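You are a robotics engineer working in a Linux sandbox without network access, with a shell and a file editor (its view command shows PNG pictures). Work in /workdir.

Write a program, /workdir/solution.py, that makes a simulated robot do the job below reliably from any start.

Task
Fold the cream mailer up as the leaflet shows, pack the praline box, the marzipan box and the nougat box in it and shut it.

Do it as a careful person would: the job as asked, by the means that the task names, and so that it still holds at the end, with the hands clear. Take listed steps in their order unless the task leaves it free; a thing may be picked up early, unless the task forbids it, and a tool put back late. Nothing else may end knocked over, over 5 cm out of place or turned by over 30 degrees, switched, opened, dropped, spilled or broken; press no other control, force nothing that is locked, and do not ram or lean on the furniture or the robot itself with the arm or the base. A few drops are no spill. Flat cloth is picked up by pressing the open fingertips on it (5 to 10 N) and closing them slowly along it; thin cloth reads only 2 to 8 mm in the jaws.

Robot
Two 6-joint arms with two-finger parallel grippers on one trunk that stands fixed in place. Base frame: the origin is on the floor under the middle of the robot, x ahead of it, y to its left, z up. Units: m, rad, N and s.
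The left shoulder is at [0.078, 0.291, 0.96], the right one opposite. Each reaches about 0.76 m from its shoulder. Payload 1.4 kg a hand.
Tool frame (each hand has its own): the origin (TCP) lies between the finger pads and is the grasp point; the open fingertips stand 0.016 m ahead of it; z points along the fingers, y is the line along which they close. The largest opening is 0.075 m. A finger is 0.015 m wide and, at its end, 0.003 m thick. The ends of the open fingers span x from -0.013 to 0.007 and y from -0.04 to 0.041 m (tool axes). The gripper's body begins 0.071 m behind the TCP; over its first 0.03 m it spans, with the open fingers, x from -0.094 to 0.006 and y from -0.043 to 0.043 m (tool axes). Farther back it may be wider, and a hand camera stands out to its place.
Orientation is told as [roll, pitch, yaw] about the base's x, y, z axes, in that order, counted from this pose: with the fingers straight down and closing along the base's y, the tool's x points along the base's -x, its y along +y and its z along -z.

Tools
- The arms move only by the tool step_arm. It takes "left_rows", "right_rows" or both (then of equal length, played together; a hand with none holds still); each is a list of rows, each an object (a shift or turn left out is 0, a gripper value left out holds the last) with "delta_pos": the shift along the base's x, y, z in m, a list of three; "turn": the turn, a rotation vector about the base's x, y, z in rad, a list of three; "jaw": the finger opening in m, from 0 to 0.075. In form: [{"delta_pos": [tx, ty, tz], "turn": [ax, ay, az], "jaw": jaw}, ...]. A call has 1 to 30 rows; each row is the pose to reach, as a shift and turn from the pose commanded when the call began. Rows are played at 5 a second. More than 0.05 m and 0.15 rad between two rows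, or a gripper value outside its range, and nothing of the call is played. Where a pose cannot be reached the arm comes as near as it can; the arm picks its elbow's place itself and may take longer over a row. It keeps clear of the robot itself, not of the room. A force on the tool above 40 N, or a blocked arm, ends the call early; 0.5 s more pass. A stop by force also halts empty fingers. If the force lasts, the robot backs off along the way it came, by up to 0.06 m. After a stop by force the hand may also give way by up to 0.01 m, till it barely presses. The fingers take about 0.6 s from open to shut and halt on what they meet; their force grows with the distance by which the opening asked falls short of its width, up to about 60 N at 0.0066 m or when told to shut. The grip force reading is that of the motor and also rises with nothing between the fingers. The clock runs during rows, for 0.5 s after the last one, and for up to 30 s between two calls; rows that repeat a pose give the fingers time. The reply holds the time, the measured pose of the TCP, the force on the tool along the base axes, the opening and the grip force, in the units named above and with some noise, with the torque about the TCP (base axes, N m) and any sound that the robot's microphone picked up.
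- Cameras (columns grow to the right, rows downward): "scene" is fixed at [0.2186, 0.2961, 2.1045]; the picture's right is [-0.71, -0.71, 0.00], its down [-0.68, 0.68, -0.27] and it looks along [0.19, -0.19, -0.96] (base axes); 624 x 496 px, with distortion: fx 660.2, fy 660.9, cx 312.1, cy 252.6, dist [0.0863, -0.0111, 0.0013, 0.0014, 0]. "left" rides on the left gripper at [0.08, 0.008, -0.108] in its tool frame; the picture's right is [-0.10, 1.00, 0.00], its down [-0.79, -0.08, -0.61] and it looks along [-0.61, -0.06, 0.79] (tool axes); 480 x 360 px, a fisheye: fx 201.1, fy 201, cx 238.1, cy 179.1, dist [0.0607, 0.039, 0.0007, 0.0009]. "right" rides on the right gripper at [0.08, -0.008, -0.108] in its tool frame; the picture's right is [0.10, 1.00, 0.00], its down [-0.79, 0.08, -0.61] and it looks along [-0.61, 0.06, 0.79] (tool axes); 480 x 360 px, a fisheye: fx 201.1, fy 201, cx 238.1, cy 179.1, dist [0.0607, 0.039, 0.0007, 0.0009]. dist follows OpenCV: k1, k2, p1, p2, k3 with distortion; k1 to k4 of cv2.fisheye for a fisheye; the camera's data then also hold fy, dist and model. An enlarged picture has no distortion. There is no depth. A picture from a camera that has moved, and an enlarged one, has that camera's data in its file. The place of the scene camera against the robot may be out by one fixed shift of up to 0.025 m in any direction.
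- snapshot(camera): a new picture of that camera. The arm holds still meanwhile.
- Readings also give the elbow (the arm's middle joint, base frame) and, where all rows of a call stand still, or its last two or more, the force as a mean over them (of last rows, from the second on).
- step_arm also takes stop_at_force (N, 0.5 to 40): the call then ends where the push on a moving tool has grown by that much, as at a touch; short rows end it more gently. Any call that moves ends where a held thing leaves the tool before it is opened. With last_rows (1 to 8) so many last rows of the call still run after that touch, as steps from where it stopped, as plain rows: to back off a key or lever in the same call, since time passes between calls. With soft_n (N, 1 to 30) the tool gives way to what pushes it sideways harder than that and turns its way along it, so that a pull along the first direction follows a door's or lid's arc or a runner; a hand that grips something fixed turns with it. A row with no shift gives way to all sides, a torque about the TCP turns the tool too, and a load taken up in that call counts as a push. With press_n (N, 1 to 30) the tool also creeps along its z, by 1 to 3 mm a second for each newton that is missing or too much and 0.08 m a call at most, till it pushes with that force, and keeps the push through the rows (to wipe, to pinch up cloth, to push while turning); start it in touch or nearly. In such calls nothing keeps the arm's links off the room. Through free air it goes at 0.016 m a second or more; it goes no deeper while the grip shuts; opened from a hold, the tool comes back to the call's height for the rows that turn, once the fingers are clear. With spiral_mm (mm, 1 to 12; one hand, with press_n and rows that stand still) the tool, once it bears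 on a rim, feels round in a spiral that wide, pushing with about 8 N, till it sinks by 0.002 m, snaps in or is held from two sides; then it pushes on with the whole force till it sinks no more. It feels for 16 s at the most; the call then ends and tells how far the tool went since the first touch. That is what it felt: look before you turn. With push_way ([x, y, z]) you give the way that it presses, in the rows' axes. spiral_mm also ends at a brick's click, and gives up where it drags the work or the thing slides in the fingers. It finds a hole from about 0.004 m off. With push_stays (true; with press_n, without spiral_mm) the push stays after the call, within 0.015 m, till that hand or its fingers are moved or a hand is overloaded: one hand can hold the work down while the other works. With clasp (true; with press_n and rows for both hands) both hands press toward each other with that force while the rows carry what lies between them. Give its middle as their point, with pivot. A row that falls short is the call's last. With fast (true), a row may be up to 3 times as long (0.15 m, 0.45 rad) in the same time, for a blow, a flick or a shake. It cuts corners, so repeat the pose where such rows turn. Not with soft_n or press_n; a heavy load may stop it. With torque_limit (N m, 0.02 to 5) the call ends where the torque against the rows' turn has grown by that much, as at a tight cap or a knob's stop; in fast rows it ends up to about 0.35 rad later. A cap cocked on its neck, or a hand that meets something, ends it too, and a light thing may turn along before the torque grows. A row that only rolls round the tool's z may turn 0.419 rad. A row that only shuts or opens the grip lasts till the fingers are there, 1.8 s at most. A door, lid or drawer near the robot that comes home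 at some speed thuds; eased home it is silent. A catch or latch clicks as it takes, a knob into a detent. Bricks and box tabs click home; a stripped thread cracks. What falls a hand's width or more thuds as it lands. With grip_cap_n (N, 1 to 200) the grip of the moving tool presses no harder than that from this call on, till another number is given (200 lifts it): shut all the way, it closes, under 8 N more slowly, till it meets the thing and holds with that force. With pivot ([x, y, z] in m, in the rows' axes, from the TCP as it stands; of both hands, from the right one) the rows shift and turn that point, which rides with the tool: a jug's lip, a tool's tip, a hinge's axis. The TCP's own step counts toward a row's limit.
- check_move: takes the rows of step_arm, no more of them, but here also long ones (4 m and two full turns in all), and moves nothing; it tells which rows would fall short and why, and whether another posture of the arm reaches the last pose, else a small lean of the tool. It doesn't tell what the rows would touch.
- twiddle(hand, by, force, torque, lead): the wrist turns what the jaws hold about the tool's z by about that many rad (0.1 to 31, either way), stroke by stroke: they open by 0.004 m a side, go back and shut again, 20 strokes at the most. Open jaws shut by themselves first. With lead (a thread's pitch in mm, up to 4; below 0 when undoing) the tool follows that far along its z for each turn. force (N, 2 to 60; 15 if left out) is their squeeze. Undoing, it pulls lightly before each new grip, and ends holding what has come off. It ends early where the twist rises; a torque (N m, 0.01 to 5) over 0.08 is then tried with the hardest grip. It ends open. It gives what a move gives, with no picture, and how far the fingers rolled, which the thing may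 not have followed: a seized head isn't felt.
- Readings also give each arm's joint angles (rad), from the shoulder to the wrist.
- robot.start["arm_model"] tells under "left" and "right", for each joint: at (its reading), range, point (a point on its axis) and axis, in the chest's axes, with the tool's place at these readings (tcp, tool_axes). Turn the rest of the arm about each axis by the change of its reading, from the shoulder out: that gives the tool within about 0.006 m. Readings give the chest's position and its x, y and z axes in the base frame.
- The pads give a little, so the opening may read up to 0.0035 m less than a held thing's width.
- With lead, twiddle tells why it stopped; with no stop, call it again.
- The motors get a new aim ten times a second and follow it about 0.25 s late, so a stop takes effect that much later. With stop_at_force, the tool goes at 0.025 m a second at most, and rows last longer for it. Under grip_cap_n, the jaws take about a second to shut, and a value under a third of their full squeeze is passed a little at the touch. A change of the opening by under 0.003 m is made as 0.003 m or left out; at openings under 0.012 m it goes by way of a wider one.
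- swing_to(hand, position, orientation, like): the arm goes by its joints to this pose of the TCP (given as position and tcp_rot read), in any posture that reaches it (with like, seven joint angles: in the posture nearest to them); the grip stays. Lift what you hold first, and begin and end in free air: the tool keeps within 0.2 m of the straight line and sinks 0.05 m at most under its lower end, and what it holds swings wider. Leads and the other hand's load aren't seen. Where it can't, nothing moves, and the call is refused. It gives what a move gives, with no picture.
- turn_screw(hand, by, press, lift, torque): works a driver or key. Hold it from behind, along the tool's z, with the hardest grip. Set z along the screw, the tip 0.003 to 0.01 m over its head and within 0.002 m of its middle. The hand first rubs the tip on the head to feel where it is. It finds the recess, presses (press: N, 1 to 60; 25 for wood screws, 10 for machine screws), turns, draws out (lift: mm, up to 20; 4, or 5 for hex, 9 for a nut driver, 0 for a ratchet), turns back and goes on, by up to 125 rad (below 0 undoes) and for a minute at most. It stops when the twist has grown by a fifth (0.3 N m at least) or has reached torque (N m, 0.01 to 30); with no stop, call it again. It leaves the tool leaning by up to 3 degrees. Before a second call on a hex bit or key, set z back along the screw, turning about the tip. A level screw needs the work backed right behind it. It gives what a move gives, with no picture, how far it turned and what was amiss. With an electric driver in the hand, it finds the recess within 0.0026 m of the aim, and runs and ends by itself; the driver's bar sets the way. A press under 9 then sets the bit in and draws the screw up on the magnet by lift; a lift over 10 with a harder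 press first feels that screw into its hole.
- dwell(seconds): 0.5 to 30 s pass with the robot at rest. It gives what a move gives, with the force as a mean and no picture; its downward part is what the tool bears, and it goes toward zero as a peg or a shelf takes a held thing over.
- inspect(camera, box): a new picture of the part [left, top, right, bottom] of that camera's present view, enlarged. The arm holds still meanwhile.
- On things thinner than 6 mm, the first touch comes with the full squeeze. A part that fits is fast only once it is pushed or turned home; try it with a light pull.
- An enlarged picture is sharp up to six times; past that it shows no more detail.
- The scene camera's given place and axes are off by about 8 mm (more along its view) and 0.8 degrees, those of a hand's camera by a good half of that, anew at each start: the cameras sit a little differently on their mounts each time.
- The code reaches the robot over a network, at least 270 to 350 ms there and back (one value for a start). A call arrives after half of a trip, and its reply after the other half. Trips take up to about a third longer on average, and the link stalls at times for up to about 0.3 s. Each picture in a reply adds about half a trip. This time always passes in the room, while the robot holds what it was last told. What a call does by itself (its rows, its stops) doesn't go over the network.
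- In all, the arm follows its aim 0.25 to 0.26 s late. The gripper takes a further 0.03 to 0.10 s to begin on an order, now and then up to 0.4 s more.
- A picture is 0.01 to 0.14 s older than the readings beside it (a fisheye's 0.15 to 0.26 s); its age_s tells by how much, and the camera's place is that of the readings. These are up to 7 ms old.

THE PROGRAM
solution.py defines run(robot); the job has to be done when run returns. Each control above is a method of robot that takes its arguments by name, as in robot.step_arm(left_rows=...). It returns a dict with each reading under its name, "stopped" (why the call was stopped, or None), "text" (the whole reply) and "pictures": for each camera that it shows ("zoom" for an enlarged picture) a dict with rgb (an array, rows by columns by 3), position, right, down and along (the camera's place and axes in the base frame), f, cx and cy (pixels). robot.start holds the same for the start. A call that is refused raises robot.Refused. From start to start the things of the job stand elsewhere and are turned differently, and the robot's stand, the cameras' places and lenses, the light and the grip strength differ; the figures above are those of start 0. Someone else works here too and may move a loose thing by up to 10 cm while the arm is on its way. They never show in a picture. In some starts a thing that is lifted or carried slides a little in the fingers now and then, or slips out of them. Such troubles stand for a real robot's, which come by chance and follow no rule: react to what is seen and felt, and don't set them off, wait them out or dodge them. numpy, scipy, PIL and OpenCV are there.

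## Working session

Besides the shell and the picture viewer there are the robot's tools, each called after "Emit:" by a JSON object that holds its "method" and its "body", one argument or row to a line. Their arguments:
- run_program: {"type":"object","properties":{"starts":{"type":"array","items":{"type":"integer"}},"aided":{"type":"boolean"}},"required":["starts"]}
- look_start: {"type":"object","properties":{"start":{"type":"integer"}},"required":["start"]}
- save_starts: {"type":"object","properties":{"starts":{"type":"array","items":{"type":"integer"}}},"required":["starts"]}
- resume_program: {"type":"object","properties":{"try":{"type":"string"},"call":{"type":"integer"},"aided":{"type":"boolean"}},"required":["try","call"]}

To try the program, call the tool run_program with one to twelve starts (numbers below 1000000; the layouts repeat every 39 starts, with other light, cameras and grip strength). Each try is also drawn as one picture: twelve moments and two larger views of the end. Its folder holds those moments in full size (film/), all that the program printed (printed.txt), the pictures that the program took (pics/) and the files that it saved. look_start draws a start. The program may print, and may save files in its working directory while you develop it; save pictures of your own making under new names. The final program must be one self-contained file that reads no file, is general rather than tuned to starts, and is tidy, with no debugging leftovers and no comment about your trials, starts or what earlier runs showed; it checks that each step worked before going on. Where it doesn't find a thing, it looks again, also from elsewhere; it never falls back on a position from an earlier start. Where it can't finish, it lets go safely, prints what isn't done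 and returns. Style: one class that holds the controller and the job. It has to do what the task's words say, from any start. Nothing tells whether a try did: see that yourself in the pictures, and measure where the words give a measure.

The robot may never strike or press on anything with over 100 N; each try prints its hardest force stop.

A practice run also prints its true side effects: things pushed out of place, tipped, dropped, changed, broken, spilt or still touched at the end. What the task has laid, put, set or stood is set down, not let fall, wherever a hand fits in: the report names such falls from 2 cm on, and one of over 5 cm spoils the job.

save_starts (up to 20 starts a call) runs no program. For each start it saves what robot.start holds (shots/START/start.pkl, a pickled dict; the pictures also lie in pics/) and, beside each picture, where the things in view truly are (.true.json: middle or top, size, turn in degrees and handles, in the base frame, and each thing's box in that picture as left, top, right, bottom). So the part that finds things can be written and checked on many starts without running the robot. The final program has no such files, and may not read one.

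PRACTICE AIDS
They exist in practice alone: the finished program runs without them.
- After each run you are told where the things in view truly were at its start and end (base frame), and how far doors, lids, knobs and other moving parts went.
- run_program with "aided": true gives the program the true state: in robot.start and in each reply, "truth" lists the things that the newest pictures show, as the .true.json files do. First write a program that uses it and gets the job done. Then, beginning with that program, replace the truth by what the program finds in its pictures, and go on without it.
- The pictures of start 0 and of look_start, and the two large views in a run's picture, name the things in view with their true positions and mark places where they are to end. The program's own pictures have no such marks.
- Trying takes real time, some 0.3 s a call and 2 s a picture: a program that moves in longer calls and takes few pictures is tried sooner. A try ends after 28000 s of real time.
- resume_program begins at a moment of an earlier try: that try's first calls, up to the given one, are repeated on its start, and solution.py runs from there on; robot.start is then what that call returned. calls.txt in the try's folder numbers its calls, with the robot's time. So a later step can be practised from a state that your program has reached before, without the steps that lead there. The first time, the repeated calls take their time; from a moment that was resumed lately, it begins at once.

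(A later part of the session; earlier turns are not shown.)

```bash
cd /workdir; sed -n 1098,1154p dev/job.py; sed -n 1179,1535p dev/job.py
```

```text
        return fit >= 0.5

    @staticmethod
    def apart(first, second):
        """How far two places of the mailer put its parts from each other."""
        return np.linalg.norm(np.r_[first[:2] - second[:2], 0.12 * wrapped(first[2] - second[2])])

    def locate(self, views):
        """Find the mailer's place and creases in these pictures, whether or not the last step came off. Gives the fit."""
        expected, found = (self.state.copy(), self.cov.copy()), []
        free = np.array([name not in self.latched for name in NAMES]) & ~self.led()
        change = (self.state[FOLD] - self.seen) * free
        doubt = np.maximum(np.abs(change) / 2.5, np.radians(np.where(free, 5, 2.5)) * (np.abs(self.state[FOLD]) > 0.1))
        doubt = np.sqrt(np.maximum(doubt ** 2 - np.diag(self.cov)[FOLD], 0)) * [name not in self.latched for name in NAMES]
        chained = np.abs(change[PARENTS]).max() > 0.45
        for shift, yaw, share in ((6, 3, 1.0), (36, 10, 0.8)):
            for undone in (0, 0.5, 1) if chained else (0,):
                self.state, self.cov = expected[0].copy(), expected[1].copy()
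                self.state[FOLD] -= undone * change
                self.loosen(shift, yaw, np.degrees(doubt))
                fit = self.track(views, start=self.search(views))
                found.append((share * self.support(views, self.state)[0] - 8 * (undone > 0), fit, self.state, self.cov))
            _, fit, self.state, self.cov = max(found, key=lambda result: result[0])
            if fit > 0.55:
                break
        if fit < 0.3:
            self.state, self.cov = expected
            return fit
        self.seen = self.state[FOLD].copy()
        self.rests.update({name: self.fold(name) for name, led in zip(NAMES, self.led()) if not led})
        rots, shifts = self.scene({})
        for hand, (name, _) in self.held.items():
            (place, axes), k = self.true_pose(hand, self.last[hand]["q"]), NAMES.index(name)
            self.held[hand] = name, ((place + axes @ TIP - shifts[k]) @ rots[k], rots[k].T @ axes)
        return fit

    def led(self):
        """Which creases lie between the floor and a pinched panel."""
        return CARRIES[:, [NAMES.index(name) for name, _ in self.held.values()]].any(1)

    def glance(self, hand):
        """Check on the mailer from where the hand is."""
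        expected = self.state[PLACE].copy()
        if self.locate([self.snap(hand)]) < 0.2 or self.apart(expected, self.state[PLACE]) > 0.025:
            raise Setback("the mailer is not where it was")

    def look(self):
        """Stand off with the free hands and see how the mailer is, from elsewhere if need be."""
        free = sorted(set(HANDS) - set(self.held), key=lambda hand: self.pose(hand)[0][2])
        for first in range(len(PARKS)):
            for hand in free:
                self.park(hand, first)
            if self.locate([self.snap(hand) for hand in free]) > 0.3:
                return
            self.loosen(20, 8, [10 * (name not in self.latched and abs(self.fold(name)) > 6) for name in NAMES])
        raise Setback("the mailer cannot be made out")

    # ---- ways of handling the card ----

    def course(self, *stops, step=8):
        """Crease angles in small steps from the present ones through the stops."""
        path = [{name: self.fold(name) for stop in stops for name in stop}]
        for stop in stops:
            start = path[-1]
            count = 1 + int(max(abs(angle - start[name]) for name, angle in stop.items()) / step)
            path += [{name: angle + (stop.get(name, angle) - angle) * (i + 1) / count for name, angle in start.items()}
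                     for i in range(count)]
        return path

    def at_rest(self, path):
        """Where the creases spring back to after this course."""
        rests = {name: self.rests[name] for name in path[0]}
        for folds in path:
            for name, angle in folds.items():
                way = np.sign(angle - rests[name])
                if abs(angle - rests[name]) > ELASTIC:
                    rests[name] = way * max(way * rests[name], min(way * KEPT * (angle - way * ELASTIC), way * angle - ELASTIC))
        return rests

    def effort(self, name, aim, folds, rests, press):
        """The force and torque at a pinch that hold the creases bent and press the floor on the table."""
        (rots, shifts), point, rows, wanted = aim["scene"], aim["point"], [], []
        for k in np.flatnonzero(CARRIES[1:, NAMES.index(name)]) + 1:
            hinge, axis = rots[k] @ HINGES[k] + shifts[k], rots[k] @ AXES[k]
            rows.append(np.r_[np.cross(axis, point - hinge), axis] / 0.01)
            bent = folds.get(NAMES[k], self.fold(NAMES[k])) - rests.get(NAMES[k], self.rests[NAMES[k]])
            wanted.append(SPRING[k] * np.radians(np.clip(bent, -YIELD, YIELD)) / 0.01)
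        on_floor = np.block([[rots[0].T, np.zeros((3, 3))], [np.cross(rots[0].T, point - shifts[0]), rots[0].T]])
        spread = np.array([2, 2, 2, 0.25, 0.5, 0.15])
        rows = np.r_[rows, on_floor / spread[:, None], np.eye(6)[3:] / 0.4]
        return np.linalg.lstsq(rows, np.r_[wanted, 0, 0, -press / spread[2], np.zeros(6)])[0]

    @staticmethod
    def grasp(spot, into, side):
        """A pinch on the flat blank: the fingertips' spot and the tool's axes."""
        across = side * np.cross(UP, into)
        return np.array(spot), np.c_[across, np.cross(into, across), into]

    def pinches(self, name):
        """Ways to pinch a panel."""
        if name == "lid":
            for s, angle, v, side in product((1, -1), (0, 6, 12, 24, 36), (0.161, 0.169, 0.177), (1, -1)):
                yield self.grasp((s * 0.068, v, 0), (-s * cosd(angle), -sind(angle), 0), side)
            return
        _, hinge, axis, outline = PANELS[name]
        outline, mask = np.array(outline) / 1000, MASKS[NAMES.index(name)]
        centre, out = (outline.min(0) + outline.max(0)) / 2, np.array([-axis[1], axis[0]])
        for angle in np.arange(-105, 106, 7.5):
            into = -turn(UP * np.radians(angle)) @ np.r_[out, 0]
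            across = np.cross(UP, into)
            for share in (0, -0.14, 0.14, -0.28, 0.28):
                line = centre + across[:2] * share * np.ptp(outline @ across[:2]) - np.outer(np.arange(120) / 1000, into[:2])
                spot = line[np.argmin(covered(mask, line))] + 0.021 * into[:2]
                if covered(mask, spot + 0.008 * BALL[:, :2]).all() and (spot - np.array(hinge) / 1000) @ out > 0.018:
                    yield from (self.grasp(np.r_[spot, 0], into, side) for side in (1, -1))

    @staticmethod
    def on_panel(name, grasp, scene, jaw=0.0, back=0.0, **more):
        """An aim that rides with a panel, `back` behind the grasp along the fingers."""
        (spot, grip), rot, shift = grasp, scene[0][NAMES.index(name)], scene[1][NAMES.index(name)]
        return dict(point=rot @ (spot - back * grip[:, 2]) + shift, axes=rot @ grip, at=TIP, jaw=jaw, scene=scene,
                    touch=dict.fromkeys([name] + [side + " wing" for side in HANDS if name == "lid"], 72), **more)

    def find_hold(self, hand, bodies, scenes, spots):
        """Aims for pressing the card down with the shut fingers, clear of the other arm's way."""
        other, best = cKDTree(np.concatenate(bodies + [self.obstacle(OTHER[hand]).data])), (-np.inf, None)
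        for spot in spots:
            touch = {name: 14 for name, mask in zip(NAMES, MASKS) if covered(mask, np.array(spot) / 1000 + 0.02 * BALL[:, :2]).any()}
            touch["table"] = 14
            point = self.world(np.r_[spot, 4.0])
            away = (point - self.chain[hand]["points"][0])[:2]
            for way in HOLD_WAYS:
                cost = np.linalg.norm(np.subtract(spot, spots[0])) / 8 + max(0, np.hypot(*way[1:]) - 12) / 2.5
                axes = self.basis() @ self.attitude(*way)
                if 12 - cost <= best[0] or np.linalg.norm(away - 0.2 * axes[:2, 2]) > 0.52:
                    continue
                aim = dict(point=point, axes=axes, at=TIP, jaw=0.0, touch=touch)
                aims = [dict(aim, scene=scene) for scene in scenes[::-1]] + [dict(aim, point=point + h * UP, scene=scenes[0]) for h in (0.02, 0.05)]
                spares = self.rehearse(hand, aims, other, best[0] + cost)[0]
                if len(spares) == len(aims) and min(spares) - cost > best[0]:
                    best = (min(spares) - cost, aim)
        if best[1] is None:
            raise Setback(f"the {hand} hand finds no spot to hold the mailer down")
        return best[1]

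    def press(self, hand, aim, force):
        self.go_to(hand, dict(aim, point=aim["point"] + 0.05 * UP))
        self.move({hand: self.landing(aim, force)}, 15)

    @staticmethod
    def landing(aim, force):
        """Aims that set the fingertips down first and only then bear on them."""
        on = dict(aim, point=aim["point"] - 0.003 * UP, load=np.zeros(6))
        return [dict(on, point=aim["point"] + 0.01 * UP), dict(on, pace=4), dict(on, rows=2), dict(aim, load=np.r_[-force * UP, 0, 0, 0], rows=2)]

    def let_go(self, *hands):
        """Take pressing fingers off the card."""
        tips = {hand: place + axes @ TIP for hand in hands for place, axes in [self.pose(hand)]}
        self.move({hand: [dict(point=tip + 0.004 * UP), dict(point=tip + 0.05 * UP)] for hand, tip in tips.items()}, 15)

    def plan_grip(self, hand, name, start, scenes, bodies):
        """The roomiest pinch on this panel that the hand can keep through the scenes, clear of the other arm's way."""
        other, best = cKDTree(np.concatenate(bodies + [np.zeros((1, 3))])), (0.0, None)
        for grasp in self.pinches(name):
            spares, bodies = self.rehearse(hand, [self.on_panel(name, grasp, scene, 0.003) for scene in scenes], other)
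            come = len(spares) == len(scenes) and self.bodies(hand, [self.on_panel(name, grasp, start, OPEN, back) for back in (0, 0.022, self.clear_of(name))])
            if come:
                best = max(best, (min(come[0], *spares) + 300 * min(0.065, other.query(bodies[0])[0].min()), grasp), key=lambda way: way[0])
        if best[1] is None:
            raise Setback(f"the {hand} hand cannot take the {name}")
        return best[1]

    @staticmethod
    def clear_of(name):
        """How far behind a pinch the fingers are clear of the card."""
        return 0.085 if name == "lid" else 0.045

    def pinch(self, hand, name, grasp):
        self.go_to(hand, self.on_panel(name, grasp, self.scene({}), OPEN, self.clear_of(name)))
        self.glance(hand)
        scene = self.scene({})
        self.steer(hand, [self.on_panel(name, grasp, scene, OPEN, back) for back in (self.clear_of(name), 0)], pace=12)
        self.held[hand] = name, grasp
        self.move({hand: [self.on_panel(name, grasp, scene, 0.008, rows=3, ease=True), self.on_panel(name, grasp, scene, rows=5)]}, trimmed=True)
        self.check_pinch(hand)

    def gripping(self, hand):
        return self.reading[hand + "_width"] > 0.001

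    def check_pinch(self, hand):
        if not self.gripping(hand):
            raise Setback(f"the {hand} hand does not have the {self.held[hand][0]}")

    def holding(self, hand, scene, press=0.0, **more):
        return self.on_panel(*self.held[hand], scene, load=np.r_[-press * UP, 0, 0, 0], **more)

    def lead(self, hand, path, press=0.0, stay=0, heave=lambda folds: 0.0):
        """Lead the creases along the course by the pinched panel, and stay at its end for so many seconds.

        press is the force on the floor, heave gives a downward force that the creases take on top of their own."""
        (name, grasp), aims = self.held[hand], []
        for count, folds in enumerate(path, 1):
            aim = self.on_panel(name, grasp, self.scene(folds), folds=folds)
            aims.append(dict(aim, load=self.effort(name, aim, folds, self.at_rest(path[:count]), press) - heave(folds) * np.r_[UP, 0, 0, 0]))
        self.move({hand: aims + [dict(aims[-1], rows=2 + 5 * stay)]}, 10)
        self.rests.update(self.at_rest(path))
        self.check_pinch(hand)

    def relax(self, hand):
        """Ease the creases back to where they rest."""
        self.lead(hand, self.course({name: self.rests[name] for name, led in zip(NAMES, self.led()) if led}))

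    def tow(self, hand, goal):
        """Draw the mailer over the table by the pinched panel."""
        places = self.route(goal)
        aims = [self.on_panel(*self.held[hand], self.scene({}, place), load=self.last[hand]["load"]) for place in places]
        self.move({hand: aims + [dict(aims[-1], rows=2)]}, 15)
        self.state[PLACE] = places[-1]
        self.check_pinch(hand)

    def release(self, hand):
        (name, grasp), scene = self.held.pop(hand), self.scene({})
        self.move({hand: [self.on_panel(name, grasp, scene, OPEN, rows=4), self.on_panel(name, grasp, scene, OPEN, self.clear_of(name))]}, 12)

    # ---- moving the mailer ----

    def leeway(self, places):
        """For each place of the mailer, how far it keeps from the things round it, in mm."""
        card = self.edge_points(*self.scene({}, np.zeros(3)), UP, slice(None, None, 4))[0]
        points = (card[:, 0] + 1j * card[:, 1]) * np.exp(1j * places[:, 2:]) + places[:, :2] @ [[1], [1j]]
        spare = (np.minimum(points.real.mean(1) - 0.02, places[:, 0] + 0.03) - self.table_edge) * 1000
        for centre, yaw, half in self.blocks.values():
            near = (points - centre[:2] @ [1, 1j]) * np.exp(-1j * yaw)
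            beside = np.maximum(np.abs(near.real) - half[0], np.abs(near.imag) - half[1])
            spare = np.minimum(spare, np.maximum(beside, card[:, 2] - centre[2] - half[2]).min(1) * 1000)
        return spare

    def suppose(self, places, plan):
        """The first of these places at which the plan can be made, and that plan."""
        state, last = self.state.copy(), dict(self.last)
        for place in places:
            self.state[PLACE] = place
            try:
                return place, plan()
            except Setback:
                continue
            finally:
                self.state, self.last = state.copy(), dict(last)
        raise Setback("the hands find no place where they can work on the mailer")

    def places_near(self, x, y, yaw, inset=0.06):
        """Free places for the standing mailer, so far in from the table's edge; the nearest to this one first."""
        steps = np.array(list(product((0, -0.025, 0.025, -0.05), (0, 0.04, -0.04, 0.08, 0.12, 0.16, 0.2), (0, -10, 10, -20))))
        steps = steps[np.argsort(np.linalg.norm(steps / (0.025, 0.05, 9), axis=1), kind="stable")]
        places = (steps + (x, y, yaw)) * (1, 1, np.pi / 180)
        return places[(self.leeway(places) > 15) & (places[:, 0] > self.table_edge + inset)][:14]

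    def flat_places(self):
        """Free places at which the right hand reaches the wing and can lead it over; the best first."""
        wanted = np.clip(self.table_edge + 0.07, 0.335, 0.365)
        places = np.array([(x, y, np.radians(-107 - (x - 0.325) * 200)) for x in np.arange(0.315, 0.38, 0.01) for y in np.arange(0.16, 0.33, 0.02)])
        cost = np.hypot(2 * (places[:, 0] - wanted), places[:, 1] - 0.2) + 0.01 * np.maximum(25 - self.leeway(places), 0)
        return places[np.argsort(cost)[:8]]

    def arrange(self, plan, places):
        """Make the plan, after bringing the mailer to the first of the places that allows it if it cannot be made here."""
        for _ in range(10):
            try:
                return self.suppose([self.state[PLACE].copy()], plan)[1]
            except Setback:
                self.bring(self.suppose(places(), plan)[0])
                self.look()
        raise Setback("the mailer does not come to where the hands can work on it")

    def bring(self, goal):
        """Take the mailer toward this place: by a wall or wing if one can be pinched, else by pressing on it."""
        scenes = [self.scene({}, place) for place in self.route(goal)[::-4]]
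        ways = list(product(["front"] * (self.fold("front") > 50) + [side + " wing" for side in HANDS if self.fold("back") > 20], HANDS))
        for name, hand in ways:
            try:
                grasp = self.plan_grip(hand, name, self.scene({}), scenes, [])
            except Setback:
                continue
            self.pinch(hand, name, grasp)
            self.tow(hand, goal)
            return self.release(hand)
        self.slide(self.route(goal))

    def route(self, goal):
        """Places in small steps from the blank's present one to the goal, round what is in the way."""
        start, best = self.state[PLACE].copy(), (np.inf, None)
        start[2] = goal[2] + wrapped(start[2] - goal[2])
        parts = np.linspace(0, 1, 13)[1:, None]
        for *shift, share in [(0, 0, 0.5)] + list(product(np.arange(-0.12, 0.121, 0.04), np.arange(-0.08, 0.161, 0.04), (0, 0.25, 0.5, 0.75, 1))):
            via = np.r_[(start[:2] + goal[:2]) / 2 + shift, start[2] + share * (goal[2] - start[2])]
            places = np.r_[[start], start + parts * (via - start), via + parts * (goal - via)]
            length = np.cumsum(np.r_[0, np.linalg.norm(np.diff(places, axis=0) * (1, 1, 0.15), axis=1)])
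            if length[-1] < best[0]:
                spare = self.leeway(places)
                cost = length[-1] + 0.02 * np.maximum(min(25, spare[0], spare[-1]) - 3 - spare, 0).max()
                steps = np.linspace(0, length[-1], 2 + int(length[-1] / 0.012))
                if cost < best[0]:
                    best = (cost, np.array([np.interp(steps, length, column) for column in places.T]).T)
        return best[1]

    def plan_slide(self, places):
        """Tracks for both hands' fingertips on the flat card, along as many of the places as they can follow."""
        spots = np.stack(np.meshgrid(np.arange(-0.2, 0.21, 0.02), np.arange(-0.1, 0.27, 0.02)), -1).reshape(-1, 2)
        raised = CARRIES[np.abs(self.state[FOLD]) > 0.15].any(0)
        flat = BLANK * (GAPS[raised].min(0, initial=255) > 60)
        spots = spots[covered(flat, spots[:, None] + 0.016 * BALL[:, :2]).all(1)] @ [1, 1j]
        turns, middles = np.exp(1j * places[:, 2:]), places[:, :2] @ [[1], [1j]]
        tracks = spots * turns + middles
        travel = np.abs(tracks - tracks[0])
        tracks += (SLIP + 0.01 / (travel + 0.015)) * (tracks - tracks[0])
        under = (tracks - middles) / turns
        doubt = 0.01 + 0.15 * travel[..., None, None]
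        astray = ~covered(flat, np.stack([under.real, under.imag], -1)[:, :, None] + doubt * BALL[:, :2]).all(-1)
        strain = {}
        for hand in HANDS:
            far = np.abs(tracks - self.chain[hand]["points"][0][:2] @ [1, 1j])
            strain[hand] = np.max([(far - 0.44) / 0.16, (0.32 - far) / 0.08, astray * 2.0,
                                   (max(0.28, self.table_edge + 0.02) + 0.03 - tracks.real) / 0.03], 0)
        apart = tracks[:, :, None] - tracks[:, None]
        worst = np.maximum(np.maximum(strain["left"][:, :, None], strain["right"][:, None]),
                           np.maximum((0.27 - np.abs(apart)) / 0.08, (0.22 - apart.imag) / 0.1))
        worst, scene = np.maximum.accumulate(worst), self.scene({})
        for count in range(np.sum(worst.min((1, 2)) < 1), 1, -1):
            for pair in np.argsort(worst[count - 1], axis=None)[:min(8, np.sum(worst[count - 1] < 1))]:
                ways = {hand: [dict(point=point, axes=self.leant(hand, point), at=TIP, jaw=0.0, scene=scene, touch=dict.fromkeys(NAMES + ["table"], 30))
                               for track in tracks[:count, pick] for point in [np.array([track.real, track.imag, TABLE + 0.004])]]
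                        for hand, pick in zip(HANDS, np.unravel_index(pair, worst.shape[1:]))}
                arms = [[self.bodies(hand, [ways[hand][k]]) for hand in HANDS] for k in (0, count // 2, -1)]
                if all(left and right and cKDTree(left[1][0]).query(right[1][0])[0].min() > 0.045 for left, right in arms):
                    return ways
        raise Setback("the hands cannot both reach the blank")

    def slide(self, places, force=8.0):
        """Press the blank with both hands and draw it along."""
        ways = self.plan_slide(places)
        for hand in sorted(HANDS, key=lambda hand: -self.obstacle(OTHER[hand]).query(ways[hand][0]["point"] + 0.1 * UP)[0]):
            self.go_to(hand, dict(ways[hand][0], point=ways[hand][0]["point"] + 0.04 * UP))
        self.move({hand: self.landing(way[0], force) for hand, way in ways.items()}, 15)
        for way in ways.values():
            for aim, step in zip(way, np.gradient([aim["point"] for aim in way], axis=0)):
                aim["load"] = np.r_[force * (0.4 * unit(step + 1e-9) - UP), 0, 0, 0]
        self.move({hand: way + [dict(way[-1], rows=2), dict(way[-1], load=np.r_[-force * UP, 0, 0, 0], rows=2)]
                   for hand, way in ways.items()})
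        self.let_go(*HANDS)
        goal = places[len(ways["left"]) - 1]
        self.loosen(500 * self.apart(places[0], goal) ** 0.5 / 12, 5)
        self.state[PLACE] = goal

    def leant(self, hand, point):
        """Fingers down, with the wrist leant toward the shoulder by as much as the distance asks."""
        way = point - self.chain[hand]["points"][0]
        lean = np.interp(np.hypot(*way[:2]), (0.4, 0.48, 0.62), (0, 8, 36))
        return turn(UP * np.arctan2(way[1], way[0])) @ turn(np.radians([0, -lean, 0])) @ DOWNWARD

    # ---- the back and front walls ----

    def by_flap(self, name, axes, far, height, jaw=28, force=(0, 0), aside=0.0, **more):
        """An aim for the outer fingertip, so far out from a flat flap's crease and so high."""
        out, _, middle = outer_edge(name)
        return self.aim(middle + far * out + height * UP + aside * np.cross(UP, out), axes, jaw,
                        force[0] * out + force[1] * UP, at=(0, jaw / 2 * np.sign(axes[:, 1] @ out), 16),
                        scene=self.scene(more.get("folds", {})), touch={name: 70, "table": 12}, **more)

    def lift_by_edge(self, hand, name, axes, push):
        """Press one fingertip against a flat flap's cut edge and raise the flap by friction."""
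        reach = outer_edge(name)[1]
        self.move({hand: [self.by_flap(name, axes, reach + 7, 25), self.by_flap(name, axes, reach + 7, 0, force=(0, -3), pace=5),
                          self.by_flap(name, axes, reach + 7, 0, force=(0, -3), rows=2),
                          self.by_flap(name, axes, reach, 0, force=(-push, -4), rows=5, most=FARTHEST_PUSH)]})
        hinge, out, angle, extra = self.by_flap(name, axes, 0, 1.5), self.basis() @ outer_edge(name)[0], 0, 1.5
        for _ in range(9):
            goal, way = angle + 14, angle + 7
            aim = self.by_flap(name, axes, reach * cosd(goal), 1 + reach * sind(goal), rows=3, most=FARTHEST_PUSH, force=(
                -push * cosd(way) - extra * sind(way), -push * sind(way) + extra * cosd(way)))
            self.move({hand: [aim]})
            place, rot = self.pose(hand)
            offset = (place + rot @ aim["at"] - hinge["point"]) * 1000
            angle = np.degrees(np.arctan2(offset[2] - 2, offset @ out))
            extra = np.clip(extra + (goal - angle - 3) / 10, 0.5, 4.5)
            self.peak(hand, name, {name: angle})
            if angle > 43 or np.hypot(offset[2], offset @ out) < reach - 9:
                break
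        angle = np.clip(angle, 20, 55)
        self.set_folds(self.at_rest([{name: angle}]))
        self.move({hand: [self.by_flap(name, axes, (reach + 3) * cosd(angle), (reach + 3) * sind(angle), rows=3),
                          self.by_flap(name, axes, reach + 8, 35)]}, 10)

    def push_over(self, name, axes, first, last, aside=0.0):
        """Aims that hook one finger under a slightly raised flap and carry its edge round the crease."""
        out, reach, _ = outer_edge(name)
        lean = np.degrees(np.arctan2(-axes[:, 2] @ out, -axes[2, 2]))

        def at(angle, gap, pushing):
            turned = min(angle + lean, 90)
            far, beside = reach - 13 * sind(turned), 13 * cosd(turned) + 1.5 * sind(turned)
            force = pushing * SPRING[NAMES.index(name)] * np.radians(min(angle - first + 5, YIELD)) / far * 1000
            return self.by_flap(name, axes, far * cosd(angle) + beside * sind(angle) + gap, 1.5 + far * sind(angle) - beside * cosd(angle),
                                32, (-force * sind(angle), force * cosd(angle)), aside, pace=7, folds={name: angle})

        rest = self.at_rest([{name: last}])[name]
        come = [self.by_flap(name, axes, reach * cosd(first) + 8, reach * sind(first) + 15, 32, aside=aside, folds={name: first}), at(first, 9, 0)]
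        work = [at(angle, -2 * cosd(min(angle + lean, 90)), 1) for angle in np.linspace(first, last, 2 + int((last - first) / 8))]
        leave = [at(angle, 0, 0.5 * (angle > rest + 11)) for angle in np.linspace(last, rest, 2 + int((last - rest) / 12))[1:]]
        leave += [at(rest, 10, 0), self.by_flap(name, axes, reach * cosd(rest) + 12, reach + 20, 32, aside=aside, folds={name: rest})]
        return come, work, leave

    def bodies(self, hand, aims, other=None):
        """The least spare room along these aims and the arm's points, or None where one cannot be taken."""
        spares, bodies = self.rehearse(hand, aims, other)
```

```bash
cd /workdir; sed -n 1535,1925p dev/job.py
```

```text
        spares, bodies = self.rehearse(hand, aims, other)
        return (min(spares), bodies) if len(spares) == len(aims) else None

    def wing_axes(self, aims_for, leans):
        """The right tool's axes, as upright as may be, with which one pad faces the flat wing's outer edge."""
        best = (-np.inf, None, None)
        for lean_u, lean_v, heading in product((10, 14, 18), leans, (0, 10, -10)):
            cost = (lean_u - 10) / 1.5 + abs(lean_v + 14) / 6 + abs(heading) / 3
            if 12 - cost > best[0]:
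                axes = self.attitude(heading, lean_u, lean_v)
                found = self.bodies("right", aims_for(axes))
                if found and found[0] - cost > best[0]:
                    best = (found[0] - cost, axes, found[1])
        if best[1] is None:
            raise Setback("the right hand cannot get at the wing")
        return best[1:]

    def plan_wing(self):
        name = "right wing"
        lift, first = self.wing_axes(lambda axes: [self.by_flap(name, axes, outer_edge(name)[1] + 9, 2), self.by_flap(name, axes, 36, 42)], (-14, -19, -6))
        push, second = self.wing_axes(lambda axes: sum(self.push_over(name, axes, 20, WING_UP), [])[::2], (-14, -20, -26, -32, -38, -6))
        hold = self.find_hold("left", first + second, [self.scene({name: 0}), self.scene({name: WING_UP})], [(-50, 181), (-35, 181), (-65, 181)])
        self.set_folds({name: 50})
        self.plan_back()
        return lift, push, hold

    def raise_wing(self):
        """Lift the right wing by its edge and push it up, so that there is something to take the blank by."""
        name, (lift, push, hold) = "right wing", self.arrange(self.plan_wing, self.flat_places)
        print('wing',-100*lift[:,2],-100*push[:,2],'hold',self.local(hold['point']),np.degrees(np.arccos(-hold['axes'][2,2])))
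        self.press("left", hold, 18)
        for force in (8, 9, 7, 10, None):
            self.go_to("right", self.by_flap(name, lift, outer_edge(name)[1] + 7, 25))
            self.glance("right")
            if self.fold(name) > 13:
                break
            if force is None:
                raise Setback("the wing slips off the fingertip")
            self.lift_by_edge("right", name, lift, force)
        come, work, leave = self.push_over(name, push, self.fold(name), WING_UP)
        self.steer("right", come)
        self.move({"right": work + [dict(work[-1], rows=3)]}, trimmed=True)
        self.peak("right", name, {name: WING_UP})
        self.move({"right": leave})
        self.let_go("left")

    def plan_back(self):
        """The pinch on the right wing that leads the back wall farthest over, its course, and the left hand's hold."""
        name, ears = "right wing", [side + " back ear" for side in HANDS]
        stops = [{"back": back, "lid": lid, name: wing} | dict.fromkeys(ears, min(ear, self.fold(ears[0]), 0))
                 for back, lid, wing, ear in BACK_COURSE if back > self.fold("back") + 15]
        path = self.course(*stops, step=7)
        scenes, found = [self.scene(folds) for folds in path], []
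        for grasp in self.pinches(name):
            aims = [self.on_panel(name, grasp, scenes[0], OPEN, back) for back in (0, 0.022, 0.045)]
            spares, bodies = self.rehearse("right", aims + [self.on_panel(name, grasp, scene, 0.003) for scene in scenes])
            if len(spares) > 3 and path[len(spares) - 4]["back"] > 152:
                found.append((len(spares) - 3, min(spares[:-1]) + np.mean(spares), grasp, bodies))
        if not found:
            raise Setback("the right hand cannot lead the back wall over")
        count, _, grasp, bodies = max(found, key=lambda way: way[:2])
        return grasp, path[:count], self.find_hold("left", bodies, scenes[:count:3] + [scenes[count - 1]], FLOOR_SPOTS)

    def raise_back(self):
        """Lead the back wall far over by the wing, with the lid kept up, so that it springs back to upright."""
        grasp, path, hold = self.arrange(self.plan_back, self.flat_places)
        print('back', path[-1]['back'], grasp[0] * 1000, grasp[1][:, 2], self.local(hold['point']))
        self.press("left", hold, 12)
        self.pinch("right", "right wing", grasp)
        self.lead("right", path, 5, 1, lambda folds: np.interp(folds["back"], (126, 136), (0, 12)))
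        self.peak("right", "", path[-1])
        for heave in (16, 20):
            if self.pose("right")[0][2] - self.true_pose("right", self.last["right"]["q"])[0][2] > 0.005:
                self.lead("right", path[-1:], 5, 1, lambda folds: heave)
                self.peak("right", "", path[-1])
        self.robot.dwell(seconds=4)
        self.relax("right")
        self.set_folds({side + " back ear": self.rests[side + " back ear"] for side in HANDS})
        self.let_go("left")
        self.park("left")
        if self.fold("front") < 20:
            return self.crease_front()
        self.release("right")

    def plan_crease(self, grasp):
        """Aims that swing the floor up by the wing about the front wall's crease, and the left hand's hold on that wall."""
        angles = np.linspace(0, 75, 11)
        aims = [self.on_panel("right wing", grasp, self.scene({"front": a}, tip=("front", a)), 0.003) for a in angles]
        bodies = self.rehearse("right", aims)[1]
        if len(bodies) < 10:
            raise Setback("the floor cannot be swung up")
        aims = aims[:len(bodies)]
        spots = [(u, v) for u in (-40, -65, -15) for v in (-72, -82)]
        return aims, angles[len(aims) - 1], self.find_hold("left", bodies, [aim["scene"] for aim in aims[::3] + aims[-1:]], spots)

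    def crease_front(self):
        """Hold the front wall down and swing the floor up by the wing, so that the wall stays a little raised."""
        def plan(start):
            tipped = [self.scene({"front": a}, tip=("front", a)) for a in (0, 35, 68)]
            grasp = self.held["right"][1] if self.held else self.plan_grip("right", "right wing", start, tipped, [])
            self.last["right"] = dict(q=self.joints_at("right", self.on_panel("right wing", grasp, tipped[0])), jaw=0.003)
            self.plan_crease(grasp)
            self.set_folds({"front": 31})
            self.plan_push()
            return grasp

        def plan_from_here():
            start = self.scene({})
            return self.suppose(self.places_near(0.42, 0.2, -92, 0.095), lambda: plan(start))

        place, grasp = plan_from_here() if self.held else self.arrange(plan_from_here, lambda: self.places_near(0.42, 0.2, -92, 0.095))
        if not self.held:
            self.pinch("right", "right wing", grasp)
        self.tow("right", place)
        self.look()
        aims, peak, hold = self.plan_crease(self.held["right"][1])
        print('crease', place * [1000, 1000, 57.3], peak, self.local(hold['point']),-100*hold['axes'][:,2]@self.basis())
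        self.press("left", hold, 16)
        aims = [dict(aim, jaw=0.0, load=np.r_[aim["scene"][0][0][:, 2] * 3 * i / 10, 0, 0, 0]) for i, aim in enumerate(aims)]
        self.move({"right": aims + [dict(aims[-1], rows=10)]}, 12)
        self.peak("right", "front", {"front": peak})
        self.set_folds(self.at_rest([{"front": peak}]))
        self.move({"right": [dict(aim, load=np.zeros(6)) for aim in aims[:3:-1]]}, 15)
        self.move({"right": [dict(aims[0], load=np.zeros(6))],
                   "left": [dict(point=hold["point"] + step) for step in ((0, 0, 0.005), (-0.02, 0, 0.07))]}, 15)
        self.release("right")

    def plan_push(self):
        """The left hand's pinch on the front wall, the angle to which it pushes the wall up for that, and the right hand's hold."""
        found = []
        for slant, angle in product((-12, 0, 8, 16, 24), (62, 69, 76)):
            grasp = self.grasp((-0.03, -0.098, 0), (sind(slant), cosd(slant), 0), 1)
            aims = sum(self.push_aims(grasp, angle), [])[::2]
            clear = self.bodies("left", aims)
            if clear and (last := self.farthest("left", "front", grasp, angle)) > 108:
                found.append((clear[0] + (slant - angle) / 4 + min(last, 118) / 2, grasp, angle, aims, clear[1]))
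        for _, grasp, angle, aims, bodies in sorted(found, key=lambda way: -way[0])[:3]:
            try:
                spots = [(u, v) for u in (40, 52, 64) for v in (4, 16, -8)]
                return grasp, angle, self.find_hold("right", bodies, [aims[0]["scene"], aims[-1]["scene"]], spots)
            except Setback:
                continue
        raise Setback("the hands find no way to push the front wall over")

    def push_aims(self, grasp, angle):
        axes = self.basis().T @ self.on_panel("front", grasp, self.scene({"front": angle}))["axes"]
        return self.push_over("front", axes, self.fold("front"), angle, 1000 * grasp[0][0])[:2]

    def farthest(self, hand, name, grasp, first):
        """The angle up to which the hand can lead a panel by this pinch."""
        return first + 6 * len(self.rehearse(hand, (self.on_panel(name, grasp, self.scene({name: angle}), 0.003) for angle in range(first + 6, 150, 6)))[0])

    def push_front(self):
        """Push the front wall up between the fingers, pinch it and lead it over, so that it stays up."""
        grasp, angle, hold = self.arrange(self.plan_push, lambda: self.places_near(0.42, 0.2, -92))
        print('front',grasp[1][:,2],angle,self.farthest("left", "front", grasp, angle),'hold',self.local(hold['point']),-100*hold['axes'][:,2]@self.basis())
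        self.press("right", hold, 20)
        self.go_to("left", self.push_aims(grasp, angle)[0][0])
        self.glance("left")
        come, work = self.push_aims(grasp, angle)
        self.steer("left", come)
        self.move({"left": work, "right": [dict(hold, load=np.r_[-20 * UP - aim["load"][:3], 0, 0, 0]) for aim in work]}, trimmed=True)
        self.peak("left", "front", work[-1]["folds"])
        self.held["left"], scene = ("front", grasp), self.scene({})
        self.rests.update(self.at_rest([work[-1]["folds"]]))
        self.move({"left": [self.on_panel("front", grasp, scene, jaw, load=work[-1]["load"], rows=5, ease=jaw > 0) for jaw in (0.008, 0.0)]}, trimmed=True)
        self.check_pinch("left")
        self.lead("left", self.course({"front": angle}), 5)
        self.let_go("right")
        self.park("right")
        self.lead("left", self.course({"front": self.farthest("left", "front", grasp, angle)}), 5, 2)
        self.peak("left", "front", {})
        self.relax("left")
        self.release("left")

    # ---- the ears and the sides ----

    def thread(self, hand, stations, ways):
        """For each station (a function from the tool's axes to an aim), axes that keep clear and change little."""
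        costs, axes = np.array([way[0] for way in ways]), np.array([way[1] for way in ways])
        apart = np.arccos(np.clip((np.einsum("aij,bij->ab", axes, axes) - 1) / 2, -1, 1))
        apart = np.where(apart < 0.62, 5 * apart + 8 * apart ** 2, np.inf)
        total, links, other = np.zeros(len(ways)), [], self.obstacle(OTHER[hand])
        for station in stations:
            links.append((total[:, None] + apart).argmin(0))
            total = (total[:, None] + apart).min(0) + costs
            for k in np.flatnonzero(total < np.inf):
                aims = station(axes[k])
                spares = self.rehearse(hand, aims, other)[0]
                total[k] += (12 - min(spares)) ** 2 / 12 + aims[0]["cost"] if len(spares) == len(aims) else np.inf
            if total.min() == np.inf:
                raise Setback(f"the {hand} hand finds no way through {len(links)}")
        picks = [total.argmin()]
        for link in links[:0:-1]:
            picks.insert(0, link[picks[0]])
        return axes[picks]

    def touching(self, name, spot, axes, scene, gap=0.0, force=0.0, back=0.0, **more):
        """An aim that sets the shut fingertips against this spot of a panel's outer face; it costs if their flanks touch first."""
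        rot, shift, axes = scene[0][NAMES.index(name)], scene[1][NAMES.index(name)], self.basis() @ axes
        depth = (HAND - TIP) @ axes.T @ rot[:, 2]
        tip, flank = depth[HAND[:, 2] > 0.015].max(), depth[HAND[:, 2] > 0.004].max()
        return dict(point=rot @ np.r_[np.array(spot) / 1000, -HALF_CARD - gap / 1000 - tip] + shift - back * axes[:, 2], axes=axes, at=TIP,
                    jaw=0.0, load=np.r_[force * rot[:, 2], 0, 0, 0], scene=scene, touch={name: 24}, cost=2000 * (flank - tip), **more)

    def plan_swing(self, hand, name, last):
        """The tool's axes, by the flap's angle, for pushing it round its crease with the shut fingertips."""
        first, spot = self.fold(name), self.push_spot(hand, name)
        keys = np.linspace(first, last, 2 + int((last - first) / 24))
        ways = [(np.hypot(lean_u, lean_v) / 30, self.attitude(heading, SIGN[hand] * lean_u, lean_v))
                for heading in range(-120, 121, 30) for lean_u in (0, 15, 28, 40, 52, 66) for lean_v in (-54, -38, -24, -12, 0, 12)]
        stations = [lambda axes, scene=self.scene({name: angle}): [self.touching(name, spot, axes, scene)] for angle in keys]
        stations[0] = lambda axes, scene=self.scene({}): [dict(self.touching(name, spot, axes, scene, 19, back=back), touch={})
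                                                          for back in (0, 0.02, 0.045)]
        return Slerp(keys, Rotation.from_matrix(self.thread(hand, stations, ways)))

    @staticmethod
    def push_spot(hand, name):
        u, v = {"front ear": (126, -87), "back ear": (126, 87), "wing": (123, 170), "tuck": (-25, 265)}[name.removeprefix(hand + " ")]
        return np.array([SIGN[hand] * u, v])

    def swing_aims(self, hand, name, turning, last):
        first, spot, rest = self.fold(name), self.push_spot(hand, name), self.at_rest([{name: last}])[name]
        push = SPRING[NAMES.index(name)] * np.radians(YIELD) / ((spot - PANELS[name][1]) @ outer_edge(name)[0][:2] / 1000)
        hold = self.holding(OTHER[hand], self.scene({}), 6)

        def at(angle, gap=0.0, share=0.0, back=0.0):
            axes = turning(np.clip(angle, *turning.times[[0, -1]])).as_matrix()
            aim = self.touching(name, spot, axes, self.scene({name: angle}), gap, share * push, back, folds={name: angle}, pace=9)
            force, outward = aim["load"][:3], aim["scene"][0][NAMES.index(name)] @ outer_edge(name)[0]
            return dict(aim, firm=outward if share else None, partner=dict(hold, load=hold["load"] - np.r_[force, np.cross(aim["point"] - hold["point"], force)]))

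        work = [at(angle, 0, min(1, (angle - first) / YIELD)) for angle in np.linspace(first, last, 2 + int((last - first) / 11))]
        leave = [at(last + (rest - last) * part, 0, 1 - part) for part in np.linspace(0.2, 1, 5)] + [at(rest, 8), at(rest, 8, back=0.05)]
        return [at(first, 19, back=0.045), at(first, 19)], work, leave

    def swing_flap(self, hand, name, turning, last):
        self.go_to(hand, self.swing_aims(hand, name, turning, last)[0][0])
        self.glance(hand)
        come, work, leave = self.swing_aims(hand, name, turning, last)
        self.steer(hand, come)
        self.steer(hand, work, chunk=4, trimmed=True)
        self.peak(hand, name, work[-1]['folds'])
        self.move({hand: leave, OTHER[hand]: [aim["partner"] for aim in leave]})
        self.check_pinch(OTHER[hand])

    def roll_aims(self, side, along, lean_v, roll=10.0):
        """Aims that get under a flat side's end, roll it up over the ears with one finger and clamp it with both."""
        s, names = SIGN[side], [side + part for part in SIDE]
        ears = {side + " front ear": 90, side + " back ear": 90}
        touch = dict.fromkeys(names + list(ears), 70) | {"floor": 9, "table": 9}

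        def axes(lean):
            return turn(np.radians([0, s * lean, 0])) @ self.attitude(0, 0, lean_v)

        tipped, end = self.scene(ears, tip=(OTHER[side] + " outer", roll)), 310 * np.array([cosd(roll), sind(roll)]) - (88, 0)
        come = [self.aim((s * (end[0] + out), along, end[1] + up), axes(55), 0, scene=tipped, touch=touch, pace=10)
                for out, up in ((30, 10), (10, -14), (-17, -17))]
        work, stations, first = [], np.array(SIDE_ROLL), np.array([self.fold(name) for name in names])
        for part in np.linspace(0, 8, 33):
            angles = np.maximum([np.interp(part, range(9), column) for column in stations.T[:3]], np.minimum(first, stations[-1, :3]))
            far, lean = (np.interp(angles.sum(), stations[:, :3].sum(1), column) for column in stations.T[3:])
            folds = dict(zip(names, angles))
            scene, k = self.scene(folds | ears), NAMES.index(names[2])
            tip = self.local(scene[0][k] @ (s * (0.1581 + far / 1000), along / 1000, -0.003) + scene[1][k])
            jaw = (98 - s * tip[0]) / cosd(lean) if part >= 4 else np.interp(part, (1, 4), (0, 60))
            push = np.interp(part, (2, 3), (0.8, 1.8)) * scene[0][k][:, 2] @ self.basis()
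            work.append(self.aim(tip, axes(lean), jaw, push, at=(0, -s * np.sign(axes(0)[0, 1]) * jaw / 2, 16), scene=scene,
                                 touch=touch, folds=folds, pace=7))
        if first.sum() > 45:
            away = -unit(work[0]["load"][:3])
            come = [dict(work[0], point=work[0]["point"] + gap * away - back * work[0]["axes"][:, 2], load=np.zeros(6))
                    for gap, back in ((0.018, 0.04), (0.018, 0), (0.004, 0))]
        shut = dict(zip(names, (90, 71, 109)))
        more = dict(scene=self.scene(shut | ears), touch=touch, folds=shut)
        clamp = [self.aim((s * 85, along, 13), axes(0), 0, rows=6, ease=True, **more),
                 self.aim((s * 85, along, 11), axes(0), 0, (0, 0, -6), rows=8, **more),
                 self.aim((s * 85, along, 12), axes(0), 0, rows=2, **more),
                 self.aim((s * 82, along, 12), axes(0), 28, rows=7, ease=True, **more),
                 self.aim((s * 82, along - 25, 85), axes(0), 28, pace=14, **more)]
        return come, work, clamp

    def plan_roll(self, hand):
        best = (-np.inf, None, None)
        for along, lean_v in product((-15, -5, 5), (-15, -8, -22, -29)):
            come, work, clamp = self.roll_aims(hand, along, lean_v)
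            found = self.bodies(hand, come + work[::4] + clamp[-2:])
            if found and found[0] - abs(lean_v + 15) / 7 - abs(along + 10) / 8 > best[0]:
                best = (found[0] - abs(lean_v + 15) / 7 - abs(along + 10) / 8, (along, lean_v), found[1])
        if best[1] is None:
            raise Setback(f"the {hand} hand cannot roll its side up")
        return best[1:]

    def roll_side(self, hand, way):
        other = OTHER[hand]
        come, work, clamp = self.roll_aims(hand, *way)
        self.move({other: [self.holding(other, come[0]["scene"], 3, rows=5)]})
        self.go_to(hand, come[0])
        self.steer(hand, come[:2])
        self.move({hand: come[2:]}, trimmed=True)
        self.move({other: [self.holding(other, self.scene({}), 8, rows=5)], hand: [dict(work[0], rows=5)]})
        self.check_pinch(other)
        self.move({hand: work[1:]})
        self.peak(hand, "", work[-1]["folds"])
        self.move({hand: clamp})

    def find_top(self, hand, u, v, scenes, bodies):
        """The aim for both fingertips on the top of this hand's side wall, clear of the other arm's way."""
        s, other, best = SIGN[hand], cKDTree(np.concatenate(bodies + [self.obstacle(OTHER[hand]).data])), (-np.inf, None)
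        for heading, lean_u, lean_v in product((90, -90, 60, -60, 0), (0, 10, 20, 30), (0, -10, -20)):
            aim = self.aim((s * u, v, 67), self.attitude(heading, s * lean_u, lean_v), 24 * (abs(heading) == 90 and lean_v == 0),
                           scene=scenes[0], touch={hand + part: 16 for part in SIDE + EARS + (" wing",)} | {"lid": 8})
            found = self.bodies(hand, [dict(aim, scene=scene) for scene in scenes] + [dict(aim, point=aim["point"] + 0.04 * UP)], other)
            if found and found[0] + 4 * abs(sind(heading)) - np.hypot(lean_u, lean_v) / 4 > best[0]:
                best = (found[0] + 4 * abs(sind(heading)) - np.hypot(lean_u, lean_v) / 4, aim)
        if best[1] is None:
            raise Setback(f"the {hand} hand cannot press on its side wall")
        return best[1]

    def press_top(self, hand, aim, force):
        self.go_to(hand, dict(aim, point=aim["point"] + 0.04 * UP))
        self.steer(hand, [dict(aim, point=aim["point"] + 0.009 * UP)])
        aim = dict(aim, load=np.r_[-force * UP, 0, 0, 0])
        self.move({hand: [dict(aim, rows=10), dict(aim, rows=3)]}, trimmed=True)
        self.peak(hand, "", {})

    def plan_side(self, hand, start):
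        """Where the other hand takes the front wall as it stands at the start, and how this one swings the ears in and rolls the side up."""
        other, turnings = OTHER[hand], {}
        self.set_folds({"front": 88})
        way, bodies = self.plan_roll(hand)
        scenes = [self.scene({}), self.scene({}, tip=(other + " outer", 10))]
        grasp = self.plan_grip(other, "front", start, scenes, bodies)
        self.last[other] = dict(q=self.joints_at(other, self.on_panel("front", grasp, scenes[0])), jaw=0.003)
        for ear in self.loose_ears(hand):
            turnings[ear] = self.plan_swing(hand, ear, EAR_PEAK)
            self.set_folds({ear: 88})
        return grasp, turnings, way

    def loose_ears(self, side):
        return [side + ear for ear in EARS if self.fold(side + ear) < 66 and self.fold(side + " outer") < 25]

    def joints_at(self, hand, aim):
        return self.reach(hand, aim["point"] - aim["axes"] @ aim["at"], aim["axes"], self.chain[hand]["rest"])

    def fold_side(self, hand):
        """With the front wall held upright, turn one side's ears in, roll its wall over them and press the tabs home."""
        def plan():
            start = self.scene({})
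            return self.suppose([self.state[PLACE].copy(), *self.places_near(0.395, 0.1, -90)], lambda: self.plan_side(hand, start))

        other, names = OTHER[hand], [hand + part for part in SIDE]
        place, (grasp, turnings, way) = self.arrange(plan, lambda: self.places_near(0.41, 0.14, -90))
        print('side', place * [1000, 1000, 57.3], way, grasp[0] * 1000, grasp[1][:, 2])
        self.pinch(other, "front", grasp)
        if self.apart(place, self.state[PLACE]) > 0.008:
            self.lead(other, self.course({"front": 88}), 1)
            self.tow(other, place)
        self.lead(other, self.course({"front": 88}), 8)
        self.look()
        for ear, turning in turnings.items():
            self.swing_flap(hand, ear, turning, EAR_PEAK)
        self.look()
        if self.loose_ears(hand):
            raise Setback(f"the {self.loose_ears(hand)[0]} does not stay in")
        self.clicks = 0
        self.roll_side(hand, way)
        for along in (-8, 18, -24):
            self.press_top(hand, self.find_top(hand, 81, along, [self.scene({})], []), 19)
            self.let_go(hand)
            self.set_folds(dict.fromkeys(names, 90))
            self.look()
            shut = self.fold(names[0]) > 78 and sum(map(self.fold, names)) > 250
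            if self.clicks > 1 or not shut:
                break
        if shut:
            home = dict.fromkeys(names + [hand + ear for ear in EARS], 90) | {"front": 89, "back": 89}
            self.latch(home if other + " outer" in self.latched else {name: home[name] for name in home if hand in name})
        self.release(other)

    def latch(self, folds):
        """Note creases that cannot move any more."""
        self.set_folds(folds)
        self.rests.update(folds)
        self.latched.update(folds)
        for k in FOLD.start + np.array([NAMES.index(name) for name in folds]):
            self.cov[k] = self.cov[:, k] = 0
            self.cov[k, k] = 1e-5

    # ---- the lid ----
```

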